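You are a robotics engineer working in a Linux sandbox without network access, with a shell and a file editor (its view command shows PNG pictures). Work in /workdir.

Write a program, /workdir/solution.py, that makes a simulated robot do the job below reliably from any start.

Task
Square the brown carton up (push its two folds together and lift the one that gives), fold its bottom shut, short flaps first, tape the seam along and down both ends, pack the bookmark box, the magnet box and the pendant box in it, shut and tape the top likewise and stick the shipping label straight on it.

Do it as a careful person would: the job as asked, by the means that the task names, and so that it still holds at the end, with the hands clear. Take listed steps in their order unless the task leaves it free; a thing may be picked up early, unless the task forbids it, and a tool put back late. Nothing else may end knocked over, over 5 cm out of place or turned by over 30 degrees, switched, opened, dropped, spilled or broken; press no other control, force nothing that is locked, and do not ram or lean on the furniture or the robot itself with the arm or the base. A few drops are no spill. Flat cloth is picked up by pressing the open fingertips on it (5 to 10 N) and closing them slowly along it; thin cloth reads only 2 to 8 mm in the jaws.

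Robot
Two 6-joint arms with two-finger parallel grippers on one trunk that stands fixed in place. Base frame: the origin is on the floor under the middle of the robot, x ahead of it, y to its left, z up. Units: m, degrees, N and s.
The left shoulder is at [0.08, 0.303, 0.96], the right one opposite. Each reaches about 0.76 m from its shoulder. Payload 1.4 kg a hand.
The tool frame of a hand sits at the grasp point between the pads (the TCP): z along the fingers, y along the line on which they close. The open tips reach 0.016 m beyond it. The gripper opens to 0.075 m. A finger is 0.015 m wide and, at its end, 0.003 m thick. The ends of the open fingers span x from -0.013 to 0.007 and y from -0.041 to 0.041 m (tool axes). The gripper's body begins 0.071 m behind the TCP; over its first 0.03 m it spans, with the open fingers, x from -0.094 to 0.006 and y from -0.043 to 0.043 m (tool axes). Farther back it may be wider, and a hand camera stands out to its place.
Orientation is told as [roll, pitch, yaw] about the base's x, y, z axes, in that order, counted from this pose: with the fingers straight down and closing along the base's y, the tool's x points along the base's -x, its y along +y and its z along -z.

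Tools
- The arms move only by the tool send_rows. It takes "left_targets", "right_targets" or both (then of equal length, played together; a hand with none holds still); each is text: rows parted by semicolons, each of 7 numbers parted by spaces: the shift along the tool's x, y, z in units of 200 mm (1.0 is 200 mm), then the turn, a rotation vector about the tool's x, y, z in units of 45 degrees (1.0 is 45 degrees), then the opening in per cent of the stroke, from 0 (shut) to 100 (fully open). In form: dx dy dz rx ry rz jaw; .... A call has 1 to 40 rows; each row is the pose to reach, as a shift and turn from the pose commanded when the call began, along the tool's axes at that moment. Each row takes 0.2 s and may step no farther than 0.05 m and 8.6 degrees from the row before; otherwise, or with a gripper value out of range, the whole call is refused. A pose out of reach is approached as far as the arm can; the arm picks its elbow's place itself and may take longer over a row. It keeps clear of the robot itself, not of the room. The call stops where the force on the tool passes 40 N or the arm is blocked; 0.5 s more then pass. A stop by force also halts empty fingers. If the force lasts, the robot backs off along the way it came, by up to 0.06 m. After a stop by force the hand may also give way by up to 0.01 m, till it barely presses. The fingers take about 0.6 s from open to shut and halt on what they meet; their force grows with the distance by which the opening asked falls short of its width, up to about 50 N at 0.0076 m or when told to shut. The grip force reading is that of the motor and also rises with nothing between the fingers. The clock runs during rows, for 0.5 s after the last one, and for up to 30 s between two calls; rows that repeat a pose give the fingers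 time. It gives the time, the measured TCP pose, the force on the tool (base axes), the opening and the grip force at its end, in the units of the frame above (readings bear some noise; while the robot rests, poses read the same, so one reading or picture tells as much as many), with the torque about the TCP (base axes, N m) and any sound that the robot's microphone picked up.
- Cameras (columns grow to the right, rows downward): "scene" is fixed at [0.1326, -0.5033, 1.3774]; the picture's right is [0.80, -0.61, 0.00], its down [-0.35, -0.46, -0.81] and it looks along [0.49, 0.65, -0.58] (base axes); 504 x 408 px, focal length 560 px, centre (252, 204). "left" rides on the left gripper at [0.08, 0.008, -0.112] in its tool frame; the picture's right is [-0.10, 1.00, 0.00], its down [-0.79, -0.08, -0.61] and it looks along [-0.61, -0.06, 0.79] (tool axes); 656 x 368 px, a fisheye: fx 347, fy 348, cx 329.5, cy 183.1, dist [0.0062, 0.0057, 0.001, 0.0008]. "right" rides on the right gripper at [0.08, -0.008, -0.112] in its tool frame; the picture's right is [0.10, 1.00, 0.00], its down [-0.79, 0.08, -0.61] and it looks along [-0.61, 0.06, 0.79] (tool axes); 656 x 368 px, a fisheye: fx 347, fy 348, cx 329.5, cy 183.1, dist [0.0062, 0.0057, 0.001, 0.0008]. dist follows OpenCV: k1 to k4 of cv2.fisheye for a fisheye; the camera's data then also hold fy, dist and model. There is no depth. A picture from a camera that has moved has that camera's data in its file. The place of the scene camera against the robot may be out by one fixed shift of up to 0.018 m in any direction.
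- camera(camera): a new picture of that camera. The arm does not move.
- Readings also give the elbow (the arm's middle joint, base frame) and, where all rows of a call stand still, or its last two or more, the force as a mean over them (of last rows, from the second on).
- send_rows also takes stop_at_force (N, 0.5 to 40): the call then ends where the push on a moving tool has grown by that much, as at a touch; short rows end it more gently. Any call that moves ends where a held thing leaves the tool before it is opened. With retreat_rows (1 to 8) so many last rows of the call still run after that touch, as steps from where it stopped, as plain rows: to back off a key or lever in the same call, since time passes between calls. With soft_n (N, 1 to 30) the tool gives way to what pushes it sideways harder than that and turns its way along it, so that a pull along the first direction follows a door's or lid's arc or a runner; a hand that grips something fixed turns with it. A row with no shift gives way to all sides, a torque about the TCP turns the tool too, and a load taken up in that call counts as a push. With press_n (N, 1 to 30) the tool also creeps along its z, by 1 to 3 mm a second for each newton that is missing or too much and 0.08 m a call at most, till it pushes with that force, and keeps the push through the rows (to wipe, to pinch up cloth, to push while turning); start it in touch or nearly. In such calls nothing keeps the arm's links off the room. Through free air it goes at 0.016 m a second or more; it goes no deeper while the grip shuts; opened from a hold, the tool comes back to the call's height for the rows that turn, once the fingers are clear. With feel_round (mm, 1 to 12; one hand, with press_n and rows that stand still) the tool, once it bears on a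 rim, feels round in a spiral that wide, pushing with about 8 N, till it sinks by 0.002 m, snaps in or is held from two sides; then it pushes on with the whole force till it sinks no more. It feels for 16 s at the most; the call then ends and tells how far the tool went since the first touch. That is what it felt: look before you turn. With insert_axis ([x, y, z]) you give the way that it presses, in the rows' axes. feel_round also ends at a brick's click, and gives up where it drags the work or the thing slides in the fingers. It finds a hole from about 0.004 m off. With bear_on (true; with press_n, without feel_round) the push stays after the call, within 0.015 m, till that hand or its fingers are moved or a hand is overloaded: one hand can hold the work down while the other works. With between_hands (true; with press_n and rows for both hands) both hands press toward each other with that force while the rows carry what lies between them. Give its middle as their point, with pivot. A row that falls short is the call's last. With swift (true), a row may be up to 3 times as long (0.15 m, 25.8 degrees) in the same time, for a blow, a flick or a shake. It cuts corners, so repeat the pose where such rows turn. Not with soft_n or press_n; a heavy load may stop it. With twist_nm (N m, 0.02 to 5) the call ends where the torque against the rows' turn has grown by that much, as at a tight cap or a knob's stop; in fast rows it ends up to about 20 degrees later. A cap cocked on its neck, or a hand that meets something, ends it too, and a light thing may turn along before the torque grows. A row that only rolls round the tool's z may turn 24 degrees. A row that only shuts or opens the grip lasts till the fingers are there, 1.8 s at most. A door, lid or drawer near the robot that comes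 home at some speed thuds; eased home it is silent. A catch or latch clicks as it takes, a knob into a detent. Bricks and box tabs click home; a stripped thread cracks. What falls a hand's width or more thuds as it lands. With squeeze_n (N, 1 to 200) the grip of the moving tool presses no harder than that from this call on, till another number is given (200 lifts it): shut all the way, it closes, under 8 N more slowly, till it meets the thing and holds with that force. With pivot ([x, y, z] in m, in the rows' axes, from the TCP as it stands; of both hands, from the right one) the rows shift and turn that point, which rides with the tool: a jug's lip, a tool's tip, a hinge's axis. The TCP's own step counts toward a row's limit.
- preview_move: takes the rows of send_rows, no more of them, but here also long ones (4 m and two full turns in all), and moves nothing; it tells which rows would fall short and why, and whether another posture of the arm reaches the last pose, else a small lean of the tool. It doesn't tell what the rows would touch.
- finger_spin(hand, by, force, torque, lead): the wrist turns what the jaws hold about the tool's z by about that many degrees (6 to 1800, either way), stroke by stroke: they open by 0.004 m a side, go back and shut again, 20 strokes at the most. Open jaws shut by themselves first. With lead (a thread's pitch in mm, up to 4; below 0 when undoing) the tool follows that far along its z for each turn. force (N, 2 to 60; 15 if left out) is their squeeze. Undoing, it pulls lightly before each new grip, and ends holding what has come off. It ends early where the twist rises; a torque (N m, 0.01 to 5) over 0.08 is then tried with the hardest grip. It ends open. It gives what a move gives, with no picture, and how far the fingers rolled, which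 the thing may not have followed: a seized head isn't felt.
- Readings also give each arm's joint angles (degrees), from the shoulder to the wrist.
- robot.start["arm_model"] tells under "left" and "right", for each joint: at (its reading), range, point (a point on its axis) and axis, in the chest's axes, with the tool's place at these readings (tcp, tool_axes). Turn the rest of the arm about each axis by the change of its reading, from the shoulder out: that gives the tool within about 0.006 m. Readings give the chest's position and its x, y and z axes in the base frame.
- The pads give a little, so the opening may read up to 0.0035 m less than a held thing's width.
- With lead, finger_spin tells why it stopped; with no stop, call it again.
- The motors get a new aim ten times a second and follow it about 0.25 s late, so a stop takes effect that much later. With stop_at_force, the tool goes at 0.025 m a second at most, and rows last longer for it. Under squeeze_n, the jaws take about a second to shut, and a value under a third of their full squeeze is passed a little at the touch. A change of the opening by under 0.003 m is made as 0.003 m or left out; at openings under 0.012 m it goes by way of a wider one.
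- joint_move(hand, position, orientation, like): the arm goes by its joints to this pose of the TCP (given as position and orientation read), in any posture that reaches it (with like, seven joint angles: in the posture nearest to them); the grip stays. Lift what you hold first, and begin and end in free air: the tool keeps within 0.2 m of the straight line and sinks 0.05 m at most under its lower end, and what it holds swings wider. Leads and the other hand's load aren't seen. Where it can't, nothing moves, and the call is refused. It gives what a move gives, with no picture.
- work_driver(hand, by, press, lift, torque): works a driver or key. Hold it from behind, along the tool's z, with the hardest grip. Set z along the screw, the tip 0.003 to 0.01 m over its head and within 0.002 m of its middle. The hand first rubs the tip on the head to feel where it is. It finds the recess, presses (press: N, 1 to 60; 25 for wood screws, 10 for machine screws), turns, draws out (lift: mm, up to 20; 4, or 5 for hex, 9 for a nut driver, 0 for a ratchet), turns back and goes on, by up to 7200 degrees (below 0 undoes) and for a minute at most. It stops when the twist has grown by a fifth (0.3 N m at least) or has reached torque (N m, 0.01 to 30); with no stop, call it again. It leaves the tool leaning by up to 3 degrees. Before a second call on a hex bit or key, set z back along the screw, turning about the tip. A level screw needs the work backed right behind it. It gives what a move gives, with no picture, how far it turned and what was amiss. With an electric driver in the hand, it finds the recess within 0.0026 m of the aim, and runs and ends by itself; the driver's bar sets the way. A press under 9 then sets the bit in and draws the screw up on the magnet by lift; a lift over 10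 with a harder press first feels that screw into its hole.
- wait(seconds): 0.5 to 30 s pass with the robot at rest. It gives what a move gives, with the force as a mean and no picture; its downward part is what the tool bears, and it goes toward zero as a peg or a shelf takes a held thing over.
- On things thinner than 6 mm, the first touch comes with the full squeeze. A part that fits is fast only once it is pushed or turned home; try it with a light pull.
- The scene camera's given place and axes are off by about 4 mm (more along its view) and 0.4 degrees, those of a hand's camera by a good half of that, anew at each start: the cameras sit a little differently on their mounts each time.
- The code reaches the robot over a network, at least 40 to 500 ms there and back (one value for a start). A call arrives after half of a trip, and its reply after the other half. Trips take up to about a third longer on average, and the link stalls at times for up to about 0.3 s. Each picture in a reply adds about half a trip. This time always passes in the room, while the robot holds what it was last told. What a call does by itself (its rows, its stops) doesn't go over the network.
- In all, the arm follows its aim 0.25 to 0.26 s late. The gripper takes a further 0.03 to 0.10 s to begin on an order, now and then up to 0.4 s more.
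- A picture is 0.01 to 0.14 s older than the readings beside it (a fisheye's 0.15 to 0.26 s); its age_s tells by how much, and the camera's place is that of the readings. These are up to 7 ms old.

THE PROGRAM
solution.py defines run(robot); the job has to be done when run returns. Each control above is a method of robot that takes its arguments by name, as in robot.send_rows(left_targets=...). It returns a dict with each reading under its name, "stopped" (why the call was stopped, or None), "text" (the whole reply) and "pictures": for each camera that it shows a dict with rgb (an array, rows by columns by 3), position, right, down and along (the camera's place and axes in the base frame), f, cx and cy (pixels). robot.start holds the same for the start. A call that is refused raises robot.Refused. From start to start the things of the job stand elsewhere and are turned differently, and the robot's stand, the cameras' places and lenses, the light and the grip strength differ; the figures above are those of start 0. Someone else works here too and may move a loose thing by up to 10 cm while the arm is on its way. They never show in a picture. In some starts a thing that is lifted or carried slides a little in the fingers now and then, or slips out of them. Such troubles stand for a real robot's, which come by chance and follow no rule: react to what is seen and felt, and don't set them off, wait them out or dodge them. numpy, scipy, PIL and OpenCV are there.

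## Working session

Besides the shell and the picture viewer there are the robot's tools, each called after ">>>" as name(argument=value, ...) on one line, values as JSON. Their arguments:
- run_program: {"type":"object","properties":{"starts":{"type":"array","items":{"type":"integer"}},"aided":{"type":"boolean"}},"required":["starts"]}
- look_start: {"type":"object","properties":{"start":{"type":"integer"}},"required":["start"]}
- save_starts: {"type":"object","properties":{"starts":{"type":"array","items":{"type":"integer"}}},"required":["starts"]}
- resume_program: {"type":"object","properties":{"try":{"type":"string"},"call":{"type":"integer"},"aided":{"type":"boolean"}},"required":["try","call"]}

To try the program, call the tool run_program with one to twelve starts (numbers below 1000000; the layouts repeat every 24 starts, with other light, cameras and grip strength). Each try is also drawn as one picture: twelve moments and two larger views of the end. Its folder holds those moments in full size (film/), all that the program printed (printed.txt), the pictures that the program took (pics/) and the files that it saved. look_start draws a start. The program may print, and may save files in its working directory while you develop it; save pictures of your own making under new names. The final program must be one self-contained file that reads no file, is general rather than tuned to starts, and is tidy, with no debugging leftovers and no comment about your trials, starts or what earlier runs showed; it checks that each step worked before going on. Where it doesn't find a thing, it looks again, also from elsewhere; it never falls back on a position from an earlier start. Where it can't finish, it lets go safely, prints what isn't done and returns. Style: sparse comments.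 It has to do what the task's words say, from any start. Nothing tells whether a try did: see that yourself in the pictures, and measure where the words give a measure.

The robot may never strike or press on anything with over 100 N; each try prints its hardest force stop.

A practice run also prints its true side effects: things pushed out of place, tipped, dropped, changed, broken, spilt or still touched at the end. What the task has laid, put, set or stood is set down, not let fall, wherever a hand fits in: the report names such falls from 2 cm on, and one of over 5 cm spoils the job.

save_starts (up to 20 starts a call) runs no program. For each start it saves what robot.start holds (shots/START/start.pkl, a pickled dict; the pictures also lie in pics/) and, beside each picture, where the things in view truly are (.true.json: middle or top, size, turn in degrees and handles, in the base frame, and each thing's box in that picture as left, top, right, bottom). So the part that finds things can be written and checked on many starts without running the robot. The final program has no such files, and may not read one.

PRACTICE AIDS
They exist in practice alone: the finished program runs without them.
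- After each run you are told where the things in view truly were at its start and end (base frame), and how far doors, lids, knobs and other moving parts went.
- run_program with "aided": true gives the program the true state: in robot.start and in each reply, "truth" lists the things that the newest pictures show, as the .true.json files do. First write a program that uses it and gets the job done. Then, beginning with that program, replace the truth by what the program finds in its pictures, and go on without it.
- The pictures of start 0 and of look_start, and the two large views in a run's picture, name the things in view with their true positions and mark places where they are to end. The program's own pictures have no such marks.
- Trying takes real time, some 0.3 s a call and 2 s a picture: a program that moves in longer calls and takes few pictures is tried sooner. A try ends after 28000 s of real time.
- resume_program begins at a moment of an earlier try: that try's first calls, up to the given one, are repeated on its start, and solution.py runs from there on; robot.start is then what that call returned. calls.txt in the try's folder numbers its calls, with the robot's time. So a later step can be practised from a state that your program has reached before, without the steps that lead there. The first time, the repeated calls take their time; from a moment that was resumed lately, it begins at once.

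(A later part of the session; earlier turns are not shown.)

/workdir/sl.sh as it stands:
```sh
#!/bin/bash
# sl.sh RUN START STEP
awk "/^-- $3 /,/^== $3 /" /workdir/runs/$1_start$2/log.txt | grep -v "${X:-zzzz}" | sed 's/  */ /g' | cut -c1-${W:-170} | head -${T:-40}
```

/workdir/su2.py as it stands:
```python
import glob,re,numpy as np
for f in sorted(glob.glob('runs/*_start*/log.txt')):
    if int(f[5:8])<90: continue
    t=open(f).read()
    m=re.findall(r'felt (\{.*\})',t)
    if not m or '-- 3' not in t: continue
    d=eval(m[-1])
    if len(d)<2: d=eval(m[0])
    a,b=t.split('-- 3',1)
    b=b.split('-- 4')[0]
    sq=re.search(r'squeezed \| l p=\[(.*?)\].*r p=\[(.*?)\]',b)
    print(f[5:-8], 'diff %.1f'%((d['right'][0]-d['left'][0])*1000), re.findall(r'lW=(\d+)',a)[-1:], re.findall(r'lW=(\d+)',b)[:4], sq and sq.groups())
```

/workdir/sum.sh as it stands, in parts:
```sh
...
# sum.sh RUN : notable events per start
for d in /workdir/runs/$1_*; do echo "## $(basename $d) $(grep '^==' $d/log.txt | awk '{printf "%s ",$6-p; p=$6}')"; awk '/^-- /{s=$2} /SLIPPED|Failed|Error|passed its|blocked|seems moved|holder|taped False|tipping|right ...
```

>>> run_program(starts=[1150,1174,1198,1222,1246,1073], aided=true)

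```text
start 1150: the program crashed; ended at 1939 s after 1040 calls; force stops 0; side effects: order label is still touched; picture: runs/116_start1150/film.png
truly, at the start (base frame, m): bookmark box middle [0.544, -0.112, 0.751], turned 131.0 degrees; brown carton inside top [0.343, -0.35, 0.818], turned -135.0 degrees; magnet box middle [0.453, -0.155, 0.755], turned 74.0 degrees; pendant box middle [0.489, -0.544, 0.757], turned -113.0 degrees; shipping label middle [0.633, -0.336, 0.815], turned -135.0 degrees; brown carton left bottom flap middle [0.34, -0.297, 0.748], turned to 0.0 degrees (shut 90.0, open 0.0); brown carton front bottom flap middle [0.312, -0.319, 0.742], turned to 0.0 degrees (shut 90.0, open 0.0); brown carton left wall middle [0.4, -0.357, 0.748], turned to 2.0 degrees (shut 90.0, open 0.0); brown carton back bottom flap middle [0.206, -0.425, 0.751], turned to 0.0 degrees (shut 90.0, open 0.0); brown carton right bottom flap middle [0.184, -0.453, 0.744], turned to -0.0 degrees (shut 90.0, open 0.0); brown carton back wall middle [0.269, -0.488, 0.751], turned to 178.0 degrees (shut 90.0, open 0.0); brown carton left top flap middle [0.46, -0.417, 0.748], turned to 0.0 degrees (shut 90.0, open 0.0); brown carton right wall middle [0.244, -0.513, 0.744], turned to 2.0 degrees (shut 90.0, open 0.0); brown carton front top flap middle [0.438, -0.445, 0.742], turned to 0.0 degrees (shut 90.0, open 0.0); brown carton back top flap middle [0.332, -0.551, 0.751], turned to 0.0 degrees (shut 90.0, open 0.0); brown carton right top flap middle [0.304, -0.573, 0.744], turned to -0.0 degrees (shut 90.0, open 0.0)
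truly, at the end (base frame, m): brown carton middle [0.437, -0.373, 0.792], turned -98.0 degrees; shipping label middle [0.632, -0.335, 0.815], turned -135.0 degrees; label feeder middle [0.651, -0.354, 0.777], turned -135.0 degrees; brown carton front top flap middle [0.399, -0.368, 0.843], turned to 90.2 degrees (shut 90.0, open 0.0); brown carton left top flap middle [0.372, -0.293, 0.839], turned to 89.9 degrees (shut 90.0, open 0.0); brown carton left wall middle [0.376, -0.255, 0.792], turned to 87.4 degrees (shut 90.0, open 0.0); brown carton right top flap middle [0.349, -0.438, 0.839], turned to 90.7 degrees (shut 90.0, open 0.0); brown carton back top flap middle [0.322, -0.363, 0.843], turned to 90.2 degrees (shut 90.0, open 0.0); brown carton right wall middle [0.345, -0.476, 0.792], turned to 87.4 degrees (shut 90.0, open 0.0); brown carton back wall middle [0.284, -0.358, 0.793], turned to 92.6 degrees (shut 90.0, open 0.0); leaflet middle [0.572, -0.727, 0.873], turned -135.0 degrees
truly, parts that move: brown carton left bottom flap turns from 90 (shut) to 0 (open) degrees: 0 at the start, 0 to 151.8 on the way, 89.7 at the end; brown carton front bottom flap turns from 90 (shut) to 0 (open) degrees: 0 at the start, 0 to 90.4 on the way, 90 at the end; brown carton left wall turns from 90 (shut) to 0 (open) degrees: 2 at the start, 2 to 135 on the way, 87.4 at the end; brown carton back bottom flap turns from 90 (shut) to 0 (open) degrees: 0 at the start, 0 to 90.4 on the way, 90 at the end; brown carton right bottom flap turns from 90 (shut) to 0 (open) degrees: -0 at the start, -0 to 151.4 on the way, 89.8 at the end; brown carton back wall turns from 90 (shut) to 0 (open) degrees: 178 at the start, 45 to 178 on the way, 92.6 at the end; brown carton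 left top flap turns from 90 (shut) to 0 (open) degrees: 0 at the start, 0 to 145.2 on the way, 89.9 at the end; brown carton right wall turns from 90 (shut) to 0 (open) degrees: 2 at the start, 2 to 135 on the way, 87.4 at the end
t recent call last):
  File "/workdir/dev.py", line 96, in devrun
    job.attempt(step); job.rig.look('scene'); report(job); print('   cpu %.0f'%(time.process_time()-t)); save(job,str(i))
    ~~~~~~~~~~~^^^^^^
  File "/workdir/src/m_job.py", line 622, in attempt
    return step()
  File "/workdir/src/m_job.py", line 578, in stick_label
    self.reach_label()
    ~~~~~~~~~~~~~~~~^^
  File "/workdir/src/m_job.py", line 571, in reach_label
    self.drag(self.label, goal, {hand: press}, 11)
    ~~~~~~~~~^^^^^^^^^^^^^^^^^^^^^^^^^^^^^^^^^^^^^
  File "/workdir/src/k_boxes.py", line 102, in drag
    self.rig.move(speed=0.06, **{h: [up(S @ press, z) for z in (0, 0.04)] for h, press in presses.items()})
    ~~~~~~~~~~~~~^^^^^^^^^^^^^^^^^^^^^^^^^^^^^^^^^^^^^^^^^^^^^^^^^^^^^^^^^^^^^^^^^^^^^^^^^^^^^^^^^^^^^^^^^^
  File "/workdir/src/d_rig.py", line 139, in move
    return self.play(tracks, **(options or {}))
           ~~~~~~~~~^^^^^^^^^^^^^^^^^^^^^^^^^^^
  File "/workdir/src/d_rig.py", line 101, in play
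    reply = self.take(self.robot.send_rows(**args, **options))
                      ~~~~~~~~~~~~~~~~~~~~^^^^^^^^^^^^^^^^^^^
  File "/workdir/dev.py", line 53, in call
    if time.time()-T_BEGIN>CAP*60: raise RuntimeError('dev time cap')
                                   ^^^^^^^^^^^^^^^^^^^^^^^^^^^^^^^^^^
RuntimeError: dev time cap

During handling of the above exception, another exception occurred:

Traceback (most recent call last):
  File "solution.py", line 4, in run
    devrun(robot)
    ~~~~~~^^^^^^^
  File "/workdir/dev.py", line 98, in devrun
    print('\n'.join(l for l in traceback.format_exc().splitlines() if l.startswith('  File') or not l.startswith(' '))[-700:]); st(job.rig,'END'); job.rig.look('scene'); report(job)
                                                                                                                                                   ~~~~~~~~~~~~^^^^^^^^^
  File "/workdir/src/d_rig.py", line 57, in look
    data = self.robot.camera(camera=camera)["pictures"][camera]
           ~~~~~~~~~~~~~~~~~^^^^^^^^^^^^^^^
  File "/workdir/dev.py", line 53, in call
    if time.time()-T_BEGIN>CAP*60: raise RuntimeError('dev time cap')
                                   ^^^^^^^^^^^^^^^^^^^^^^^^^^^^^^^^^^
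RuntimeError: dev time cap

start 1174: the program ran to its end; ended at 1325 s after 753 calls; force stops 0; side effects: none; picture: runs/116_start1174/film.png
truly, at the start (base frame, m): brown carton middle [0.375, -0.382, 0.742], turned -135.0 degrees; bookmark box middle [0.544, -0.112, 0.751], turned 131.0 degrees; brown carton inside top [0.343, -0.35, 0.818], turned -135.0 degrees; magnet box middle [0.453, -0.155, 0.755], turned 74.0 degrees; pendant box middle [0.489, -0.544, 0.757], turned -113.0 degrees; shipping label middle [0.633, -0.336, 0.815], turned -135.0 degrees; brown carton back wall middle [0.269, -0.488, 0.751], turned to 178.0 degrees (shut 90.0, open 0.0); brown carton back bottom flap middle [0.206, -0.425, 0.751], turned to 0.0 degrees (shut 90.0, open 0.0); brown carton left wall middle [0.4, -0.357, 0.748], turned to 2.0 degrees (shut 90.0, open 0.0); brown carton front bottom flap middle [0.312, -0.319, 0.742], turned to 0.0 degrees (shut 90.0, open 0.0); brown carton right wall middle [0.244, -0.513, 0.744], turned to 2.0 degrees (shut 90.0, open 0.0); brown carton left bottom flap middle [0.34, -0.297, 0.748], turned to 0.0 degrees (shut 90.0, open 0.0); brown carton back top flap middle [0.332, -0.551, 0.751], turned to 0.0 degrees (shut 90.0, open 0.0); brown carton right bottom flap middle [0.184, -0.453, 0.744], turned to -0.0 degrees (shut 90.0, open 0.0); brown carton front top flap middle [0.438, -0.445, 0.742], turned to 0.0 degrees (shut 90.0, open 0.0); brown carton left top flap middle [0.46, -0.417, 0.748], turned to 0.0 degrees (shut 90.0, open 0.0)
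truly, at the end (base frame, m): brown carton middle [0.531, -0.219, 0.792], turned -88.0 degrees; shipping label middle [0.633, -0.336, 0.815], turned -135.0 degrees; red tape gun middle [0.495, -0.632, 0.789], turned -127.0 degrees; leaflet middle [0.578, -0.731, 0.873], turned -135.0 degrees; brown carton left top flap middle [0.454, -0.151, 0.839], turned to 90.9 degrees (shut 90.0, open 0.0); brown carton back top flap middle [0.416, -0.228, 0.843], turned to 90.3 degrees (shut 90.0, open 0.0); brown carton left wall middle [0.451, -0.113, 0.792], turned to 87.6 degrees (shut 90.0, open 0.0); brown carton right wall middle [0.457, -0.336, 0.792], turned to 87.6 degrees (shut 90.0, open 0.0); brown carton back wall middle [0.378, -0.23, 0.792], turned to 92.4 degrees (shut 90.0, open 0.0); brown carton front top flap middle [0.493, -0.22, 0.843], turned to 90.2 degrees (shut 90.0, open 0.0); brown carton right top flap middle [0.455, -0.298, 0.839], turned to 90.2 degrees (shut 90.0, open 0.0); label feeder middle [0.651, -0.354, 0.777], turned -135.0 degrees
truly, parts that move: brown carton back wall turns from 90 (shut) to 0 (open) degrees: 178 at the start, 45 to 178 on the way, 92.4 at the end; brown carton back bottom flap turns from 90 (shut) to 0 (open) degrees: 0 at the start, 0 to 90.4 on the way, 90 at the end; brown carton left wall turns from 90 (shut) to 0 (open) degrees: 2 at the start, 2 to 135 on the way, 87.6 at the end; brown carton front bottom flap turns from 90 (shut) to 0 (open) degrees: 0 at the start, 0 to 90.4 on the way, 90.3 at the end; brown carton right wall turns from 90 (shut) to 0 (open) degrees: 2 at the start, 2 to 135 on the way, 87.6 at the end; brown carton left bottom flap turns from 90 (shut) to 0 (open) degrees: 0 at the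 start, 0 to 152 on the way, 89.7 at the end; brown carton back top flap turns from 90 (shut) to 0 (open) degrees: 0 at the start, -1.7 to 90.3 on the way, 90.3 at the end; brown carton right bottom flap turns from 90 (shut) to 0 (open) degrees: -0 at the start, -0 to 150.5 on the way, 89.7 at the end

start 1198: the program crashed; ended at 1861 s after 883 calls; force stops 0; side effects: order gun is still touched; picture: runs/116_start1198/film.png
truly, at the start (base frame, m): bookmark box middle [0.544, -0.112, 0.751], turned 131.0 degrees; brown carton inside top [0.343, -0.35, 0.818], turned -135.0 degrees; magnet box middle [0.453, -0.156, 0.755], turned 74.0 degrees; pendant box middle [0.489, -0.544, 0.757], turned -113.0 degrees; shipping label middle [0.633, -0.336, 0.815], turned -135.0 degrees; brown carton back wall middle [0.269, -0.488, 0.751], turned to 178.0 degrees (shut 90.0, open 0.0); brown carton back bottom flap middle [0.206, -0.425, 0.751], turned to 0.0 degrees (shut 90.0, open 0.0); brown carton right wall middle [0.244, -0.513, 0.744], turned to 2.0 degrees (shut 90.0, open 0.0); brown carton front bottom flap middle [0.312, -0.319, 0.742], turned to 0.0 degrees (shut 90.0, open 0.0); brown carton back top flap middle [0.332, -0.551, 0.751], turned to 0.0 degrees (shut 90.0, open 0.0); brown carton left wall middle [0.4, -0.357, 0.748], turned to 2.0 degrees (shut 90.0, open 0.0); brown carton right bottom flap middle [0.184, -0.453, 0.744], turned to -0.0 degrees (shut 90.0, open 0.0); brown carton left bottom flap middle [0.34, -0.297, 0.748], turned to 0.0 degrees (shut 90.0, open 0.0); brown carton front top flap middle [0.438, -0.445, 0.742], turned to 0.0 degrees (shut 90.0, open 0.0); brown carton right top flap middle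 [0.304, -0.573, 0.744], turned to -0.0 degrees (shut 90.0, open 0.0); brown carton left top flap middle [0.46, -0.417, 0.748], turned to 0.0 degrees (shut 90.0, open 0.0)
truly, at the end (base frame, m): brown carton middle [0.531, -0.217, 0.792], turned -89.0 degrees; shipping label middle [0.633, -0.336, 0.815], turned -135.0 degrees; brown carton left top flap middle [0.453, -0.148, 0.838], turned to 91.6 degrees (shut 90.0, open 0.0); red tape gun middle [0.461, -0.433, 0.944], turned 1.0 degrees; brown carton left wall middle [0.451, -0.11, 0.792], turned to 87.8 degrees (shut 90.0, open 0.0); brown carton front top flap middle [0.492, -0.218, 0.843], turned to 90.3 degrees (shut 90.0, open 0.0); brown carton back top flap middle [0.415, -0.226, 0.843], turned to 90.3 degrees (shut 90.0, open 0.0); brown carton left bottom flap middle [0.453, -0.148, 0.745], turned to 89.7 degrees (shut 90.0, open 0.0); brown carton back wall middle [0.377, -0.227, 0.792], turned to 92.2 degrees (shut 90.0, open 0.0); brown carton right top flap middle [0.454, -0.296, 0.839], turned to 90.1 degrees (shut 90.0, open 0.0); brown carton right wall middle [0.457, -0.334, 0.792], turned to 87.8 degrees (shut 90.0, open 0.0); label feeder middle [0.651, -0.354, 0.777], turned -135.0 degrees; leaflet middle [0.572, -0.727, 0.873], turned -135.0 degrees
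truly, parts that move: brown carton back wall turns from 90 (shut) to 0 (open) degrees: 178 at the start, 45 to 178 on the way, 92.2 at the end; brown carton back bottom flap turns from 90 (shut) to 0 (open) degrees: 0 at the start, 0 to 90.4 on the way, 90.2 at the end; brown carton right wall turns from 90 (shut) to 0 (open) degrees: 2 at the start, 2 to 135 on the way, 87.8 at the end; brown carton front bottom flap turns from 90 (shut) to 0 (open) degrees: 0 at the start, 0 to 90.4 on the way, 90.2 at the end; brown carton back top flap turns from 90 (shut) to 0 (open) degrees: 0 at the start, -0.4 to 90.4 on the way, 90.3 at the end; brown carton left wall turns from 90 (shut) to 0 (open) degrees: 2 at the start, 2 to 135 on the way, 87.8 at the end; brown carton right bottom flap turns from 90 (shut) to 0 (open) degrees: -0 at the start, -0 to 150.3 on the way, 89.7 at the end; brown carton left bottom flap turns from 90 (shut) to 0 (open) degrees: 0 at the start, 0 to 149 on the way, 89.7 at the end
e(job,str(i))
    ~~~~~~~~~~~^^^^^^
  File "/workdir/src/m_job.py", line 622, in attempt
    return step()
  File "/workdir/src/m_job.py", line 649, in <lambda>
    yield "taping its top", lambda: self.seal(SHUT)
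                                    ~~~~~~~~~^^^^^^
  File "/workdir/src/m_job.py", line 401, in seal
    self.tape(form)
    ~~~~~~~~~^^^^^^
  File "/workdir/src/l_gun.py", line 314, in tape
    good = self.first_half(deck, C) and self.second_half(deck, C)
           ~~~~~~~~~~~~~~~^^^^^^^^^
  File "/workdir/src/l_gun.py", line 259, in first_half
    rig.move(left=[astride(C, deck + 0.005), astride(C, deck, 13 + 5 * stretch(C, "left"))], speed=0.04, hold=1, jaw=0.044)
    ~~~~~~~~^^^^^^^^^^^^^^^^^^^^^^^^^^^^^^^^^^^^^^^^^^^^^^^^^^^^^^^^^^^^^^^^^^^^^^^^^^^^^^^^^^^^^^^^^^^^^^^^^^^^^^^^^^^^^^^
  File "/workdir/src/d_rig.py", line 139, in move
    return self.play(tracks, **(options or {}))
           ~~~~~~~~~^^^^^^^^^^^^^^^^^^^^^^^^^^^
  File "/workdir/src/d_rig.py", line 101, in play
    reply = self.take(self.robot.send_rows(**args, **options))
                      ~~~~~~~~~~~~~~~~~~~~^^^^^^^^^^^^^^^^^^^
  File "/workdir/dev.py", line 53, in call
    if time.time()-T_BEGIN>CAP*60: raise RuntimeError('dev time cap')
                                   ^^^^^^^^^^^^^^^^^^^^^^^^^^^^^^^^^^
RuntimeError: dev time cap

During handling of the above exception, another exception occurred:

Traceback (most recent call last):
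  File "solution.py", line 4, in run
    devrun(robot)
    ~~~~~~^^^^^^^
  File "/workdir/dev.py", line 98, in devrun
    print('\n'.join(l for l in traceback.format_exc().splitlines() if l.startswith('  File') or not l.startswith(' '))[-700:]); st(job.rig,'END'); job.rig.look('scene'); report(job)
                                                                                                                                                   ~~~~~~~~~~~~^^^^^^^^^
  File "/workdir/src/d_rig.py", line 57, in look
    data = self.robot.camera(camera=camera)["pictures"][camera]
           ~~~~~~~~~~~~~~~~~^^^^^^^^^^^^^^^
  File "/workdir/dev.py", line 53, in call
    if time.time()-T_BEGIN>CAP*60: raise RuntimeError('dev time cap')
                                   ^^^^^^^^^^^^^^^^^^^^^^^^^^^^^^^^^^
RuntimeError: dev time cap

start 1222: the program ran to its end; ended at 1811 s after 935 calls; force stops 0; side effects: none; picture: runs/116_start1222/film.png
truly, at the start (base frame, m): bookmark box middle [0.544, -0.112, 0.751], turned 131.0 degrees; brown carton inside top [0.343, -0.35, 0.818], turned -135.0 degrees; magnet box middle [0.453, -0.156, 0.755], turned 74.0 degrees; pendant box middle [0.489, -0.544, 0.757], turned -113.0 degrees; shipping label middle [0.633, -0.336, 0.815], turned -135.0 degrees; brown carton back bottom flap middle [0.206, -0.425, 0.751], turned to 0.0 degrees (shut 90.0, open 0.0); brown carton front bottom flap middle [0.312, -0.319, 0.742], turned to 0.0 degrees (shut 90.0, open 0.0); brown carton left bottom flap middle [0.34, -0.297, 0.748], turned to 0.0 degrees (shut 90.0, open 0.0); brown carton back wall middle [0.269, -0.488, 0.751], turned to 178.0 degrees (shut 90.0, open 0.0); brown carton left wall middle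 [0.4, -0.357, 0.748], turned to 2.0 degrees (shut 90.0, open 0.0); brown carton right bottom flap middle [0.184, -0.453, 0.744], turned to -0.0 degrees (shut 90.0, open 0.0); brown carton right wall middle [0.244, -0.513, 0.744], turned to 2.0 degrees (shut 90.0, open 0.0); brown carton back top flap middle [0.332, -0.551, 0.751], turned to 0.0 degrees (shut 90.0, open 0.0); brown carton front top flap middle [0.438, -0.445, 0.742], turned to 0.0 degrees (shut 90.0, open 0.0); brown carton left top flap middle [0.46, -0.417, 0.748], turned to 0.0 degrees (shut 90.0, open 0.0); brown carton right top flap middle [0.304, -0.573, 0.744], turned to -0.0 degrees (shut 90.0, open 0.0)
truly, at the end (base frame, m): brown carton middle [0.426, -0.377, 0.792], turned -98.0 degrees; shipping label middle [0.633, -0.336, 0.815], turned -135.0 degrees; brown carton right top flap middle [0.338, -0.442, 0.839], turned to 90.0 degrees (shut 90.0, open 0.0); brown carton left top flap middle [0.36, -0.296, 0.839], turned to 90.1 degrees (shut 90.0, open 0.0); brown carton back top flap middle [0.311, -0.367, 0.843], turned to 90.3 degrees (shut 90.0, open 0.0); brown carton front top flap middle [0.388, -0.372, 0.843], turned to 90.2 degrees (shut 90.0, open 0.0); brown carton left wall middle [0.364, -0.258, 0.792], turned to 87.6 degrees (shut 90.0, open 0.0); brown carton right wall middle [0.334, -0.48, 0.792], turned to 87.6 degrees (shut 90.0, open 0.0); brown carton back wall middle [0.273, -0.362, 0.792], turned to 92.4 degrees (shut 90.0, open 0.0); label feeder middle [0.651, -0.354, 0.777], turned -135.0 degrees; red tape gun middle [0.122, -0.711, 0.769], turned -43.0 degrees; leaflet middle [0.572, -0.727, 0.873], turned -135.0 degrees
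truly, parts that move: brown carton back bottom flap turns from 90 (shut) to 0 (open) degrees: 0 at the start, 0 to 90.4 on the way, 90 at the end; brown carton front bottom flap turns from 90 (shut) to 0 (open) degrees: 0 at the start, 0 to 90.4 on the way, 90.3 at the end; brown carton left bottom flap turns from 90 (shut) to 0 (open) degrees: 0 at the start, 0 to 151.1 on the way, 89.7 at the end; brown carton back wall turns from 90 (shut) to 0 (open) degrees: 178 at the start, 45 to 178 on the way, 92.4 at the end; brown carton left wall turns from 90 (shut) to 0 (open) degrees: 2 at the start, 2 to 135 on the way, 87.6 at the end; brown carton right bottom flap turns from 90 (shut) to 0 (open) degrees: -0 at the start, -0 to 153.9 on the way, 90 at the end; brown carton right wall turns from 90 (shut) to 0 (open) degrees: 2 at the start, 2 to 135 on the way, 87.6 at the end; brown carton back top flap turns from 90 (shut) to 0 (open) degrees: 0 at the start, -0.3 to 90.3 on the way, 90.3 at the end

start 1246: the program crashed; ended at 2037 s after 932 calls; force stops 0; side effects: bookmark box was let fall 2 cm into its place; picture: runs/116_start1246/film.png
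truly, at the start (base frame, m): bookmark box middle [0.544, -0.112, 0.751], turned 131.0 degrees; brown carton inside top [0.343, -0.35, 0.818], turned -135.0 degrees; magnet box middle [0.453, -0.155, 0.755], turned 74.0 degrees; pendant box middle [0.489, -0.544, 0.757], turned -113.0 degrees; shipping label middle [0.633, -0.336, 0.815], turned -135.0 degrees; brown carton front bottom flap middle [0.312, -0.319, 0.742], turned to 0.0 degrees (shut 90.0, open 0.0); brown carton back bottom flap middle [0.206, -0.425, 0.751], turned to 0.0 degrees (shut 90.0, open 0.0); brown carton left bottom flap middle [0.34, -0.297, 0.748], turned to 0.0 degrees (shut 90.0, open 0.0); brown carton back wall middle [0.269, -0.488, 0.751], turned to 178.0 degrees (shut 90.0, open 0.0); brown carton left wall middle [0.4, -0.357, 0.748], turned to 2.0 degrees (shut 90.0, open 0.0); brown carton right bottom flap middle [0.184, -0.453, 0.744], turned to -0.0 degrees (shut 90.0, open 0.0); brown carton right wall middle [0.244, -0.513, 0.744], turned to 2.0 degrees (shut 90.0, open 0.0); brown carton front top flap middle [0.438, -0.445, 0.742], turned to 0.0 degrees (shut 90.0, open 0.0); brown carton left top flap middle [0.46, -0.417, 0.748], turned to 0.0 degrees (shut 90.0, open 0.0); brown carton back top flap middle [0.332, -0.551, 0.751], turned to 0.0 degrees (shut 90.0, open 0.0)
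truly, at the end (base frame, m): brown carton middle [0.453, -0.38, 0.792], turned -87.0 degrees; shipping label middle [0.633, -0.335, 0.815], turned -135.0 degrees; brown carton right top flap middle [0.379, -0.461, 0.839], turned to 89.9 degrees (shut 90.0, open 0.0); brown carton left top flap middle [0.374, -0.313, 0.839], turned to 90.3 degrees (shut 90.0, open 0.0); brown carton back top flap middle [0.338, -0.392, 0.843], turned to 90.3 degrees (shut 90.0, open 0.0); brown carton front top flap middle [0.415, -0.382, 0.843], turned to 90.2 degrees (shut 90.0, open 0.0); brown carton left wall middle [0.371, -0.275, 0.792], turned to 87.6 degrees (shut 90.0, open 0.0); brown carton right wall middle [0.383, -0.499, 0.792], turned to 87.6 degrees (shut 90.0, open 0.0); brown carton back wall middle [0.3, -0.394, 0.792], turned to 92.4 degrees (shut 90.0, open 0.0); label feeder middle [0.651, -0.354, 0.777], turned -135.0 degrees; red tape gun middle [0.126, -0.713, 0.769], turned -43.0 degrees; leaflet middle [0.572, -0.727, 0.873], turned -135.0 degrees
truly, parts that move: brown carton front bottom flap turns from 90 (shut) to 0 (open) degrees: 0 at the start, 0 to 90.4 on the way, 90 at the end; brown carton back bottom flap turns from 90 (shut) to 0 (open) degrees: 0 at the start, 0 to 90.4 on the way, 90 at the end; brown carton left bottom flap turns from 90 (shut) to 0 (open) degrees: 0 at the start, 0 to 151.2 on the way, 89.7 at the end; brown carton back wall turns from 90 (shut) to 0 (open) degrees: 178 at the start, 45 to 178 on the way, 92.4 at the end; brown carton left wall turns from 90 (shut) to 0 (open) degrees: 2 at the start, 2 to 135 on the way, 87.6 at the end; brown carton right bottom flap turns from 90 (shut) to 0 (open) degrees: -0 at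 the start, -0 to 149.6 on the way, 89.7 at the end; brown carton right wall turns from 90 (shut) to 0 (open) degrees: 2 at the start, 2 to 135 on the way, 87.6 at the end; brown carton front top flap turns from 90 (shut) to 0 (open) degrees: 0 at the start, -0.5 to 90.3 on the way, 90.2 at the end

    self.lay_label()
    ~~~~~~~~~~~~~~^^
  File "/workdir/src/m_job.py", line 513, in lay_label
    rig, C, way = self.rig, self.carton, self.take_label()
                                         ~~~~~~~~~~~~~~~^^
  File "/workdir/src/m_job.py", line 492, in take_label
    still = self.locate_label("left", peeling(self.label, *self.label_grasp(self.label, self.carton)[0])[2])
  File "/workdir/src/m_job.py", line 484, in locate_label
    self.label = self.seek(lambda views: find_label(views, old[:3, 3]), "label", hand, apply(old, (0, 0, FEEDER_TOP)),
                 ~~~~~~~~~^^^^^^^^^^^^^^^^^^^^^^^^^^^^^^^^^^^^^^^^^^^^^^^^^^^^^^^^^^^^^^^^^^^^^^^^^^^^^^^^^^^^^^^^^^^^
                           distances=(0.2, 0.26), near=up(near, 0.06))
                           ^^^^^^^^^^^^^^^^^^^^^^^^^^^^^^^^^^^^^^^^^^^
  File "/workdir/src/j_place.py", line 161, in seek
    found = finder(views + [self.rig.look("scene")])
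                            ~~~~~~~~~~~~~^^^^^^^^^
  File "/workdir/src/d_rig.py", line 57, in look
    data = self.robot.camera(camera=camera)["pictures"][camera]
           ~~~~~~~~~~~~~~~~~^^^^^^^^^^^^^^^
  File "/workdir/dev.py", line 53, in call
    if time.time()-T_BEGIN>CAP*60: raise RuntimeError('dev time cap')
                                   ^^^^^^^^^^^^^^^^^^^^^^^^^^^^^^^^^^
RuntimeError: dev time cap

During handling of the above exception, another exception occurred:

Traceback (most recent call last):
  File "solution.py", line 4, in run
    devrun(robot)
    ~~~~~~^^^^^^^
  File "/workdir/dev.py", line 98, in devrun
    print('\n'.join(l for l in traceback.format_exc().splitlines() if l.startswith('  File') or not l.startswith(' '))[-700:]); st(job.rig,'END'); job.rig.look('scene'); report(job)
                                                                                                                                                   ~~~~~~~~~~~~^^^^^^^^^
  File "/workdir/src/d_rig.py", line 57, in look
    data = self.robot.camera(camera=camera)["pictures"][camera]
           ~~~~~~~~~~~~~~~~~^^^^^^^^^^^^^^^
  File "/workdir/dev.py", line 53, in call
    if time.time()-T_BEGIN>CAP*60: raise RuntimeError('dev time cap')
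                                   ^^^^^^^^^^^^^^^^^^^^^^^^^^^^^^^^^^
RuntimeError: dev time cap

start 1073: the program crashed; ended at 1930 s after 963 calls; force stops 0; side effects: none; picture: runs/116_start1073/film.png
truly, at the start (base frame, m): bookmark box middle [0.521, 0.255, 0.751], turned 140.0 degrees; brown carton inside top [0.466, -0.11, 0.818], turned -125.0 degrees; magnet box middle [0.355, 0.126, 0.755], turned 80.0 degrees; pendant box middle [0.461, 0.125, 0.757], turned 95.0 degrees; shipping label middle [0.611, 0.096, 0.815], turned -97.0 degrees; brown carton back bottom flap middle [0.344, -0.207, 0.751], turned to 0.0 degrees (shut 90.0, open 0.0); brown carton right bottom flap middle [0.327, -0.238, 0.744], turned to -0.0 degrees (shut 90.0, open 0.0); brown carton front bottom flap middle [0.43, -0.085, 0.742], turned to 0.0 degrees (shut 90.0, open 0.0); brown carton left bottom flap middle [0.453, -0.059, 0.748], turned to 0.0 degrees (shut 90.0, open 0.0); brown carton back wall middle [0.416, -0.259, 0.751], turned to 178.0 degrees (shut 90.0, open 0.0); brown carton right wall middle [0.396, -0.288, 0.744], turned to 2.0 degrees (shut 90.0, open 0.0); brown carton left wall middle [0.523, -0.107, 0.748], turned to 2.0 degrees (shut 90.0, open 0.0); brown carton back top flap middle [0.489, -0.31, 0.751], turned to 0.0 degrees (shut 90.0, open 0.0); brown carton right top flap middle [0.465, -0.336, 0.744], turned to -0.0 degrees (shut 90.0, open 0.0); brown carton front top flap middle [0.575, -0.187, 0.742], turned to 0.0 degrees (shut 90.0, open 0.0); brown carton left top flap middle [0.592, -0.156, 0.748], turned to 0.0 degrees (shut 90.0, open 0.0)
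truly, at the end (base frame, m): brown carton middle [0.509, -0.122, 0.792], turned -90.0 degrees; pendant box middle [0.419, -0.11, 0.794], turned 180.0 degrees; shipping label middle [0.611, 0.096, 0.815], turned -97.0 degrees; brown carton left wall middle [0.432, -0.013, 0.792], turned to 87.9 degrees (shut 90.0, open 0.0); brown carton right wall middle [0.432, -0.237, 0.792], turned to 87.9 degrees (shut 90.0, open 0.0); brown carton left top flap middle [0.434, -0.048, 0.855], turned to 66.1 degrees (shut 90.0, open 0.0); brown carton right top flap middle [0.431, -0.198, 0.838], turned to 91.9 degrees (shut 90.0, open 0.0); brown carton front top flap middle [0.508, -0.122, 0.881], turned to 1.4 degrees (shut 90.0, open 0.0); brown carton back top flap middle [0.357, -0.127, 0.881], turned to 1.5 degrees (shut 90.0, open 0.0); brown carton back wall middle [0.356, -0.127, 0.792], turned to 92.1 degrees (shut 90.0, open 0.0); red tape gun middle [0.495, -0.511, 0.769], turned 54.0 degrees; label feeder middle [0.637, 0.092, 0.777], turned -97.0 degrees; leaflet middle [0.842, -0.193, 0.873], turned -93.0 degrees
truly, parts that move: brown carton back bottom flap turns from 90 (shut) to 0 (open) degrees: 0 at the start, 0 to 90.3 on the way, 90 at the end; brown carton right bottom flap turns from 90 (shut) to 0 (open) degrees: -0 at the start, -0 to 147.5 on the way, 89.8 at the end; brown carton front bottom flap turns from 90 (shut) to 0 (open) degrees: 0 at the start, 0 to 90.4 on the way, 90 at the end; brown carton left bottom flap turns from 90 (shut) to 0 (open) degrees: 0 at the start, 0 to 153.7 on the way, 89.7 at the end; brown carton back wall turns from 90 (shut) to 0 (open) degrees: 178 at the start, 45 to 178 on the way, 92.1 at the end; brown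 carton right wall turns from 90 (shut) to 0 (open) degrees: 2 at the start, 2 to 135 on the way, 87.9 at the end; brown carton left wall turns from 90 (shut) to 0 (open) degrees: 2 at the start, 2 to 135 on the way, 87.9 at the end; brown carton back top flap turns from 90 (shut) to 0 (open) degrees: 0 at the start, 0 to 13.1 on the way, 1.5 at the end
~~~~~~^^^^^^^^^^^^^^^^^^^^^^^^^^^^^^^^^^^^^^^^^^^^^^^^^^^^^^^^^^^^^^^^^^^^^^^^^^^^^^^^^^^^^^^^^^^^^^^
                     elevations=(32, 55), near=near, show=apply(self.carton, show), side=-inward(self.carton, hand))
                     ^^^^^^^^^^^^^^^^^^^^^^^^^^^^^^^^^^^^^^^^^^^^^^^^^^^^^^^^^^^^^^^^^^^^^^^^^^^^^^^^^^^^^^^^^^^^^^^
  File "/workdir/src/j_place.py", line 158, in seek
    views += self.view_from(hand, target, avoid=views, **where)
             ~~~~~~~~~~~~~~^^^^^^^^^^^^^^^^^^^^^^^^^^^^^^^^^^^^
  File "/workdir/src/j_place.py", line 145, in view_from
    self.travel(hand, T, jaw=0.0, extra=extra)
    ~~~~~~~~~~~^^^^^^^^^^^^^^^^^^^^^^^^^^^^^^^
  File "/workdir/src/j_place.py", line 106, in travel
    stop = rig.move(speed=0.2 if load is None else 0.14, turn=40, jaw=jaw, **{hand: way})
  File "/workdir/src/d_rig.py", line 139, in move
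    return self.play(tracks, **(options or {}))
           ~~~~~~~~~^^^^^^^^^^^^^^^^^^^^^^^^^^^
  File "/workdir/src/d_rig.py", line 101, in play
    reply = self.take(self.robot.send_rows(**args, **options))
                      ~~~~~~~~~~~~~~~~~~~~^^^^^^^^^^^^^^^^^^^
  File "/workdir/dev.py", line 53, in call
    if time.time()-T_BEGIN>CAP*60: raise RuntimeError('dev time cap')
                                   ^^^^^^^^^^^^^^^^^^^^^^^^^^^^^^^^^^
RuntimeError: dev time cap

During handling of the above exception, another exception occurred:

Traceback (most recent call last):
  File "solution.py", line 4, in run
    devrun(robot)
    ~~~~~~^^^^^^^
  File "/workdir/dev.py", line 98, in devrun
    print('\n'.join(l for l in traceback.format_exc().splitlines() if l.startswith('  File') or not l.startswith(' '))[-700:]); st(job.rig,'END'); job.rig.look('scene'); report(job)
                                                                                                                                                   ~~~~~~~~~~~~^^^^^^^^^
  File "/workdir/src/d_rig.py", line 57, in look
    data = self.robot.camera(camera=camera)["pictures"][camera]
           ~~~~~~~~~~~~~~~~~^^^^^^^^^^^^^^^
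  File "/workdir/dev.py", line 53, in call
    if time.time()-T_BEGIN>CAP*60: raise RuntimeError('dev time cap')
                                   ^^^^^^^^^^^^^^^^^^^^^^^^^^^^^^^^^^
RuntimeError: dev time cap
```

```bash
cd /workdir && sed -i "s/st(job.rig,'END'); job.rig.look('scene'); report(job)/st(job.rig,'END')/" dev.py && cat sum.sh && for s in 1150 1174 1198 1222 1246 1073; do echo "=== $s"; grep -h "^== \|Failed\|SLIPPED\|racked\|taped\|holder" runs/116_start$s/log.txt | sed 's/^== \([0-9]*\) done at call \([0-9]*\).*/[\1:\2]/; s/\[#[0-9]* [0-9]*s\] racked.*/racked/' | cut -c1-110 | tr '\n' ' ' | tr -s ' '; echo; done; python3 su2.py | tail -6
```

```text
#!/bin/bash
# sum.sh RUN : notable events per start
for d in /workdir/runs/$1_*; do echo "## $(basename $d) $(grep '^==' $d/log.txt | awk '{printf "%s ",$6-p; p=$6}')"; awk '/^-- /{s=$2} /SLIPPED|Failed|Error|passed its|blocked|seems moved|holder|taped False|tipping|righting|thud|out of reach/{print "  "s": "$0}' $d/log.txt | sed 's/  */ /g' | cut -c1-${W:-130} | head -${T:-8}; done
=== 1150
[0:64] [1:154] [2:279] [3:301] [4:368] taped False kb=90 fb=90 lb=92 lW=87 rb=92 taped True kb=90 fb=90 lb=92 lW=87 rb=92 [5:504] [6:551] [7:571] [8:591] [9:637] [10:695] taped False kb=90 kt=90 fb=90 ft=90 lb=90 lt=90 lW=87 rb=90 rt=91 [11:768] [12:799] Failed the label cannot be taken None [ 0.291 -0.5 1.032] Failed the label cannot be taken None [ 0.291 -0.498 1.034] 
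=== 1174
[0:64] [1:145] [2:208] [3:230] holder left [-0.001 -0.005] [4:345] taped True kb=90 fb=90 lb=92 lW=88 rb=91 [5:403] [6:450] [7:490] [8:510] [9:529] [10:604] SLIPPED the right hand has lost its load gun [ 0.194 -0.728 0.833] taped False kb=90 kt=90 fb=90 ft=90 lb=90 lt=91 lW=88 rb=90 rt=90 SLIPPED the right hand has lost its load gun [ 0.373 -0.636 1.036] SLIPPED the right hand has lost its load gun [ 0.294 -0.69 1.099] Failed the tape gun is not to be seen None [ 0.4 -0.171 0.974] Failed the tape gun stands out of reach None [ 0.434 -0.575 0.924] Failed the tape gun stands out of reach None [ 0.438 -0.595 0.908] dev.Failed: the tape gun stands out of reach 
=== 1198
[0:64] [1:158] [2:217] [3:239] [4:306] taped False kb=90 kt=2 fb=90 lb=90 lW=88 rb=91 taped False kb=90 fb=90 lb=90 lW=88 rb=91 taped False kb=90 fb=90 lb=90 lW=88 rb=91 taped True kb=90 fb=90 lb=90 lW=88 rb=91 [5:555] [6:602] [7:623] [8:642] [9:661] holder None [-0.003 -0.008] [10:786] taped False kb=90 kt=90 fb=90 ft=90 lb=90 lt=92 lW=88 rb=90 rt=90 
=== 1222
[0:64] [1:163] [2:229] [3:251] [4:322] taped True kb=90 fb=90 lb=92 lW=88 rb=94 [5:379] [6:426] [7:447] [8:466] [9:486] holder left [ 0.002 -0.007] [10:583] SLIPPED the right hand has lost its load gun [ 0.329 -0.671 0.885] taped True kb=90 kt=90 fb=90 ft=90 lb=90 lt=90 lW=88 rb=90 rt=90 [11:678] [12:694] Failed the label cannot be taken None [ 0.293 -0.504 1.034] Failed the label cannot be taken None [ 0.293 -0.502 1.034] Failed the label cannot be taken None [ 0.292 -0.502 1.033] dev.Failed: the label cannot be taken 
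=== 1246
[0:64] [1:145] [2:201] [3:223] [4:290] taped False kb=90 fb=90 lb=92 lW=88 rb=91 taped True kb=90 fb=90 lb=92 lW=88 rb=91 [5:415] [6:462] [7:483] [8:502] [9:521] [10:575] taped False kb=90 kt=90 fb=90 ft=90 lb=90 lt=90 lW=88 rb=90 rt=90 [11:651] [12:691] Failed the label cannot be taken None [ 0.292 -0.503 1.037] Failed the label cannot be taken None [ 0.292 -0.503 1.028] 
=== 1073
[0:64] [1:122] [2:174] [3:196] [4:246] SLIPPED the right hand has lost its load gun [ 0.511 -0.533 1.034] taped True kb=90 fb=90 lb=93 lW=88 rb=91 [5:438] [6:485] [7:529] [8:562] [9:598] holder None [ 0.006 -0.003] holder None [ 0.004 -0.002] holder None [ 0.006 -0.002] holder None [ 0.004 -0.002] holder None [ 0.004 -0.003] holder None [ 0.006 -0.002] 
116_start1073 diff -0.3 ['92'] ['90', '90', '90', '90'] (' 0.411 -0.035  0.834', ' 0.424 -0.28   0.834')
116_start1150 diff 9.3 ['92'] ['92', '92', '91', '91'] (' 0.428 -0.199  0.828', ' 0.341 -0.423  0.84 ')
116_start1174 diff 6.0 ['92'] ['92', '92', '90', '90'] (' 0.434 -0.184  0.83 ', ' 0.352 -0.411  0.838')
116_start1198 diff 9.0 ['92'] ['92', '92', '91', '91'] (' 0.437 -0.18   0.83 ', ' 0.366 -0.411  0.839')
116_start1222 diff 6.6 ['92'] ['92', '92', '91', '91'] (' 0.431 -0.194  0.83 ', ' 0.344 -0.42   0.838')
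116_start1246 diff 6.0 ['92'] ['90', '90', '90', '90'] (' 0.426 -0.18   0.831', ' 0.353 -0.411  0.838')
```

```bash
cd /workdir && for k in 7 8 9; do X="travel off" W=200 T=26 ./sl.sh 116 1073 $k; done; X="travel off\|goal\| fit" W=200 T=16 ./sl.sh 116 1073 10
```

```text
-- 7 packing the bookmark box 11:04:08
 fit right [-5.6 0.1 -1.1 0. -0.4] 0.80
 box magnet 1 0.72 [-3. -3. 1.] 0.96 0.42
[#495 972s] pick magnet (0, 0, 0.0) | l p=[0.357 0.122 0.769] e=[-1. 0. 1.] F=[-0.8 -0.6 0.2] o=75.0
 box magnet 1 0.35 [ 12. -28.5 78. ] 1.00 0.17
 box bookmark 1 0.64 [-3. 3. -4.] 1.00 0.62
[#506 1001s] pick bookmark (0, 44, 0.0) | l p=[0.525 0.251 0.766] e=[-1. -0. 1.] F=[0.3 0.3 0.8] o=69.0
 box bookmark 1 0.97 [-3. 1.5 0. ] 1.00 0.70
[#518 1033s] pick bookmark (180, -7, 0.016) | r p=[0.369 0.069 0.767] e=[-0. 0. 1.] F=[0.1 0.1 0.4] o=69.2
[#522 1054s] seat | r p=[ 0.473 -0.135 0.78 ] e=[-1. 1. 1.] F=[-0.2 -1.4 -0.2] o=44.1
 inside bookmark 0.87
 carton true-in-frame [ 5. 3. 52.] yaw 0.8 z-axis [-1. -0.02 0. ] kb=90 fb=90 lb=90 lW=87 rb=90 | m 4 -4 -1.3 | p -3 -5 0.5 | gun -11 -9 0.0
 cpu 13
== 7 done at call 529, 1064 s
-- 8 packing the magnet box 11:05:57
 fit right [ 3. 4.8 0.4 0. -6.2] 0.86
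 box magnet 1 0.74 [-1.5 -1.5 2. ] 0.92 0.41
[#538 1082s] pick magnet (0, 0, 0.0) | l p=[0.362 0.213 0.769] e=[-0. -2. 1.] F=[-0.3 -0.2 2. ] o=75.0
 !#542 {'stopped in row 6 (left hand)': "the force on the tool changed by as much as was asked; the commanded pose now lies on the row's line, as far along as the tool got", 'stopped': "stopped in row
 box magnet 1 0.79 [0. 1.5 0. ] 0.93 0.51
[#551 1117s] pick magnet (0, -14, 0.016) | r p=[0.321 0.175 0.772] e=[ 1. -0. 2.] F=[-0.5 -0.5 0.3] o=75.0
[#555 1137s] seat | r p=[ 0.416 -0.139 0.788] e=[ 0. -0. 1.] F=[0. 0.7 0. ] o=51.1
 inside magnet 0.51
 carton true-in-frame [ 2. -2. 52.] yaw 0.4 z-axis [-1. -0.02 0. ] kb=90 fb=90 lb=90 lW=87 rb=90 | p -3 -5 0.5 | gun -11 -9 0.0
 cpu 4
== 8 done at call 562, 1147 s
-- 9 packing the pendant box 11:07:17
 fit right [-1.6 -2.3 -1.4 0. -0.1] 0.81
 box pendant 1 0.37 [ 3. -12. 1.] 0.99 0.12
[#571 1165s] pick pendant (0, 0, 0.0) | l p=[0.463 0.121 0.769] e=[0. 0. 1.] F=[0.3 0.6 0.5] o=75.0
 !#575 {'stopped in row 5 (left hand)': "the force on the tool changed by as much as was asked; the commanded pose now lies on the row's line, as far along as the tool got", 'stopped': "stopped in row
 box pendant 1 0.39 [ 0. 9. -2.] 1.00 0.36
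[#587 1202s] pick pendant (270, -14, 0.016) | r p=[0.447 0.098 0.772] e=[-0. -1. 1.] F=[0.3 1.1 0.9] o=75.0
[#591 1220s] seat | r p=[ 0.42 -0.137 0.817] e=[ 0. -0. 2.] F=[0. 0.7 0.3] o=52.8
 inside pendant 0.79
 carton true-in-frame [ 3. 0. 52.] yaw 1.8 z-axis [-1. -0.02 0. ] kb=90 fb=90 lb=90 lW=87 rb=90 | gun -11 -9 0.0
 cpu 2
== 9 done at call 598, 1229 s
-- 10 shutting its top 11:08:34
[#608 1254s] level | l p=[ 0.417 -0.063 0.858] e=[4. 2. 0.] F=[-2.1 4.6 3.6] o=0.0 | r p=[ 0.413 -0.188 0.86 ] e=[-1. -4. 2.] F=[-0.5 -1.8 3.8] o=0.0
 !#609 {'stopped in row 8 (left hand)': "the force on the tool changed by as much as was asked; the commanded pose now lies on the row's line, as far along as the tool got", 'stopped': "stopped in row
[#612 1283s] short | l p=[ 0.421 -0.064 0.839] e=[-0. -0. -0.] F=[ 1.1 -1.5 2.6] o=0.0 | r p=[ 0.413 -0.219 0.821] e=[4. 9. 1.] F=[1.8 2.8 1.3] o=0.0
 kb=90 fb=90 lb=90 lt=109 lW=87 rb=90 rt=149
 holder None [ 0.006 -0.003]
[#658 1346s] level | l p=[ 0.412 -0.065 0.856] e=[-0. 5. -2.] F=[-1.4 2.2 1.8] o=0.0 | r p=[ 0.406 -0.192 0.859] e=[-2. -3. 0.] F=[ 0.5 -0.4 0.1] o=0.0
 !#659 {'stopped in row 7 (left hand)': "the force on the tool changed by as much as was asked; the commanded pose now lies on the row's line, as far along as the tool got", 'stopped': "stopped in row
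[#662 1384s] short | l p=[ 0.414 -0.066 0.84 ] e=[-0. -0. 0.] F=[ 0. -1.9 1.9] o=0.0 | r p=[ 0.405 -0.224 0.821] e=[4. 9. 1.] F=[-1.3 2.8 1.7] o=0.0
 kb=90 fb=90 lb=90 lt=110 lW=88 rb=90 rt=149
 holder None [ 0.004 -0.002]
 pitches [[20, 20, 20, 20, 20], [20, 20, 20, 20, 20]]
[#715 1453s] squeezed | l p=[ 0.44 -0.012 0.842] e=[ 1. 12. -6.] F=[1.2 3.4 2.1] o=0.0 | r p=[ 0.413 -0.257 0.839] e=[ 1. -10. -5.] F=[-1.9 -3.9 -1.4] o=0.0
[#729 1478s] level | l p=[ 0.409 -0.061 0.858] e=[-0. 4. 1.] F=[-2.8 3. 1.5] o=0.0 | r p=[ 0.408 -0.186 0.859] e=[-1. -1. 1.] F=[0.3 0.3 1.3] o=0.0
 !#730 {'stopped in row 7 (left hand)': "the force on the tool changed by as much as was asked; the commanded pose now lies on the row's line, as far along as the tool got", 'stopped': "stopped in row
[#733 1516s] short | l p=[ 0.411 -0.062 0.84 ] e=[ 0. 0. -0.] F=[ 0.5 -0.6 1.6] o=0.0 | r p=[ 0.408 -0.22 0.821] e=[3. 9. 1.] F=[0.1 3.7 1.6] o=0.0
```

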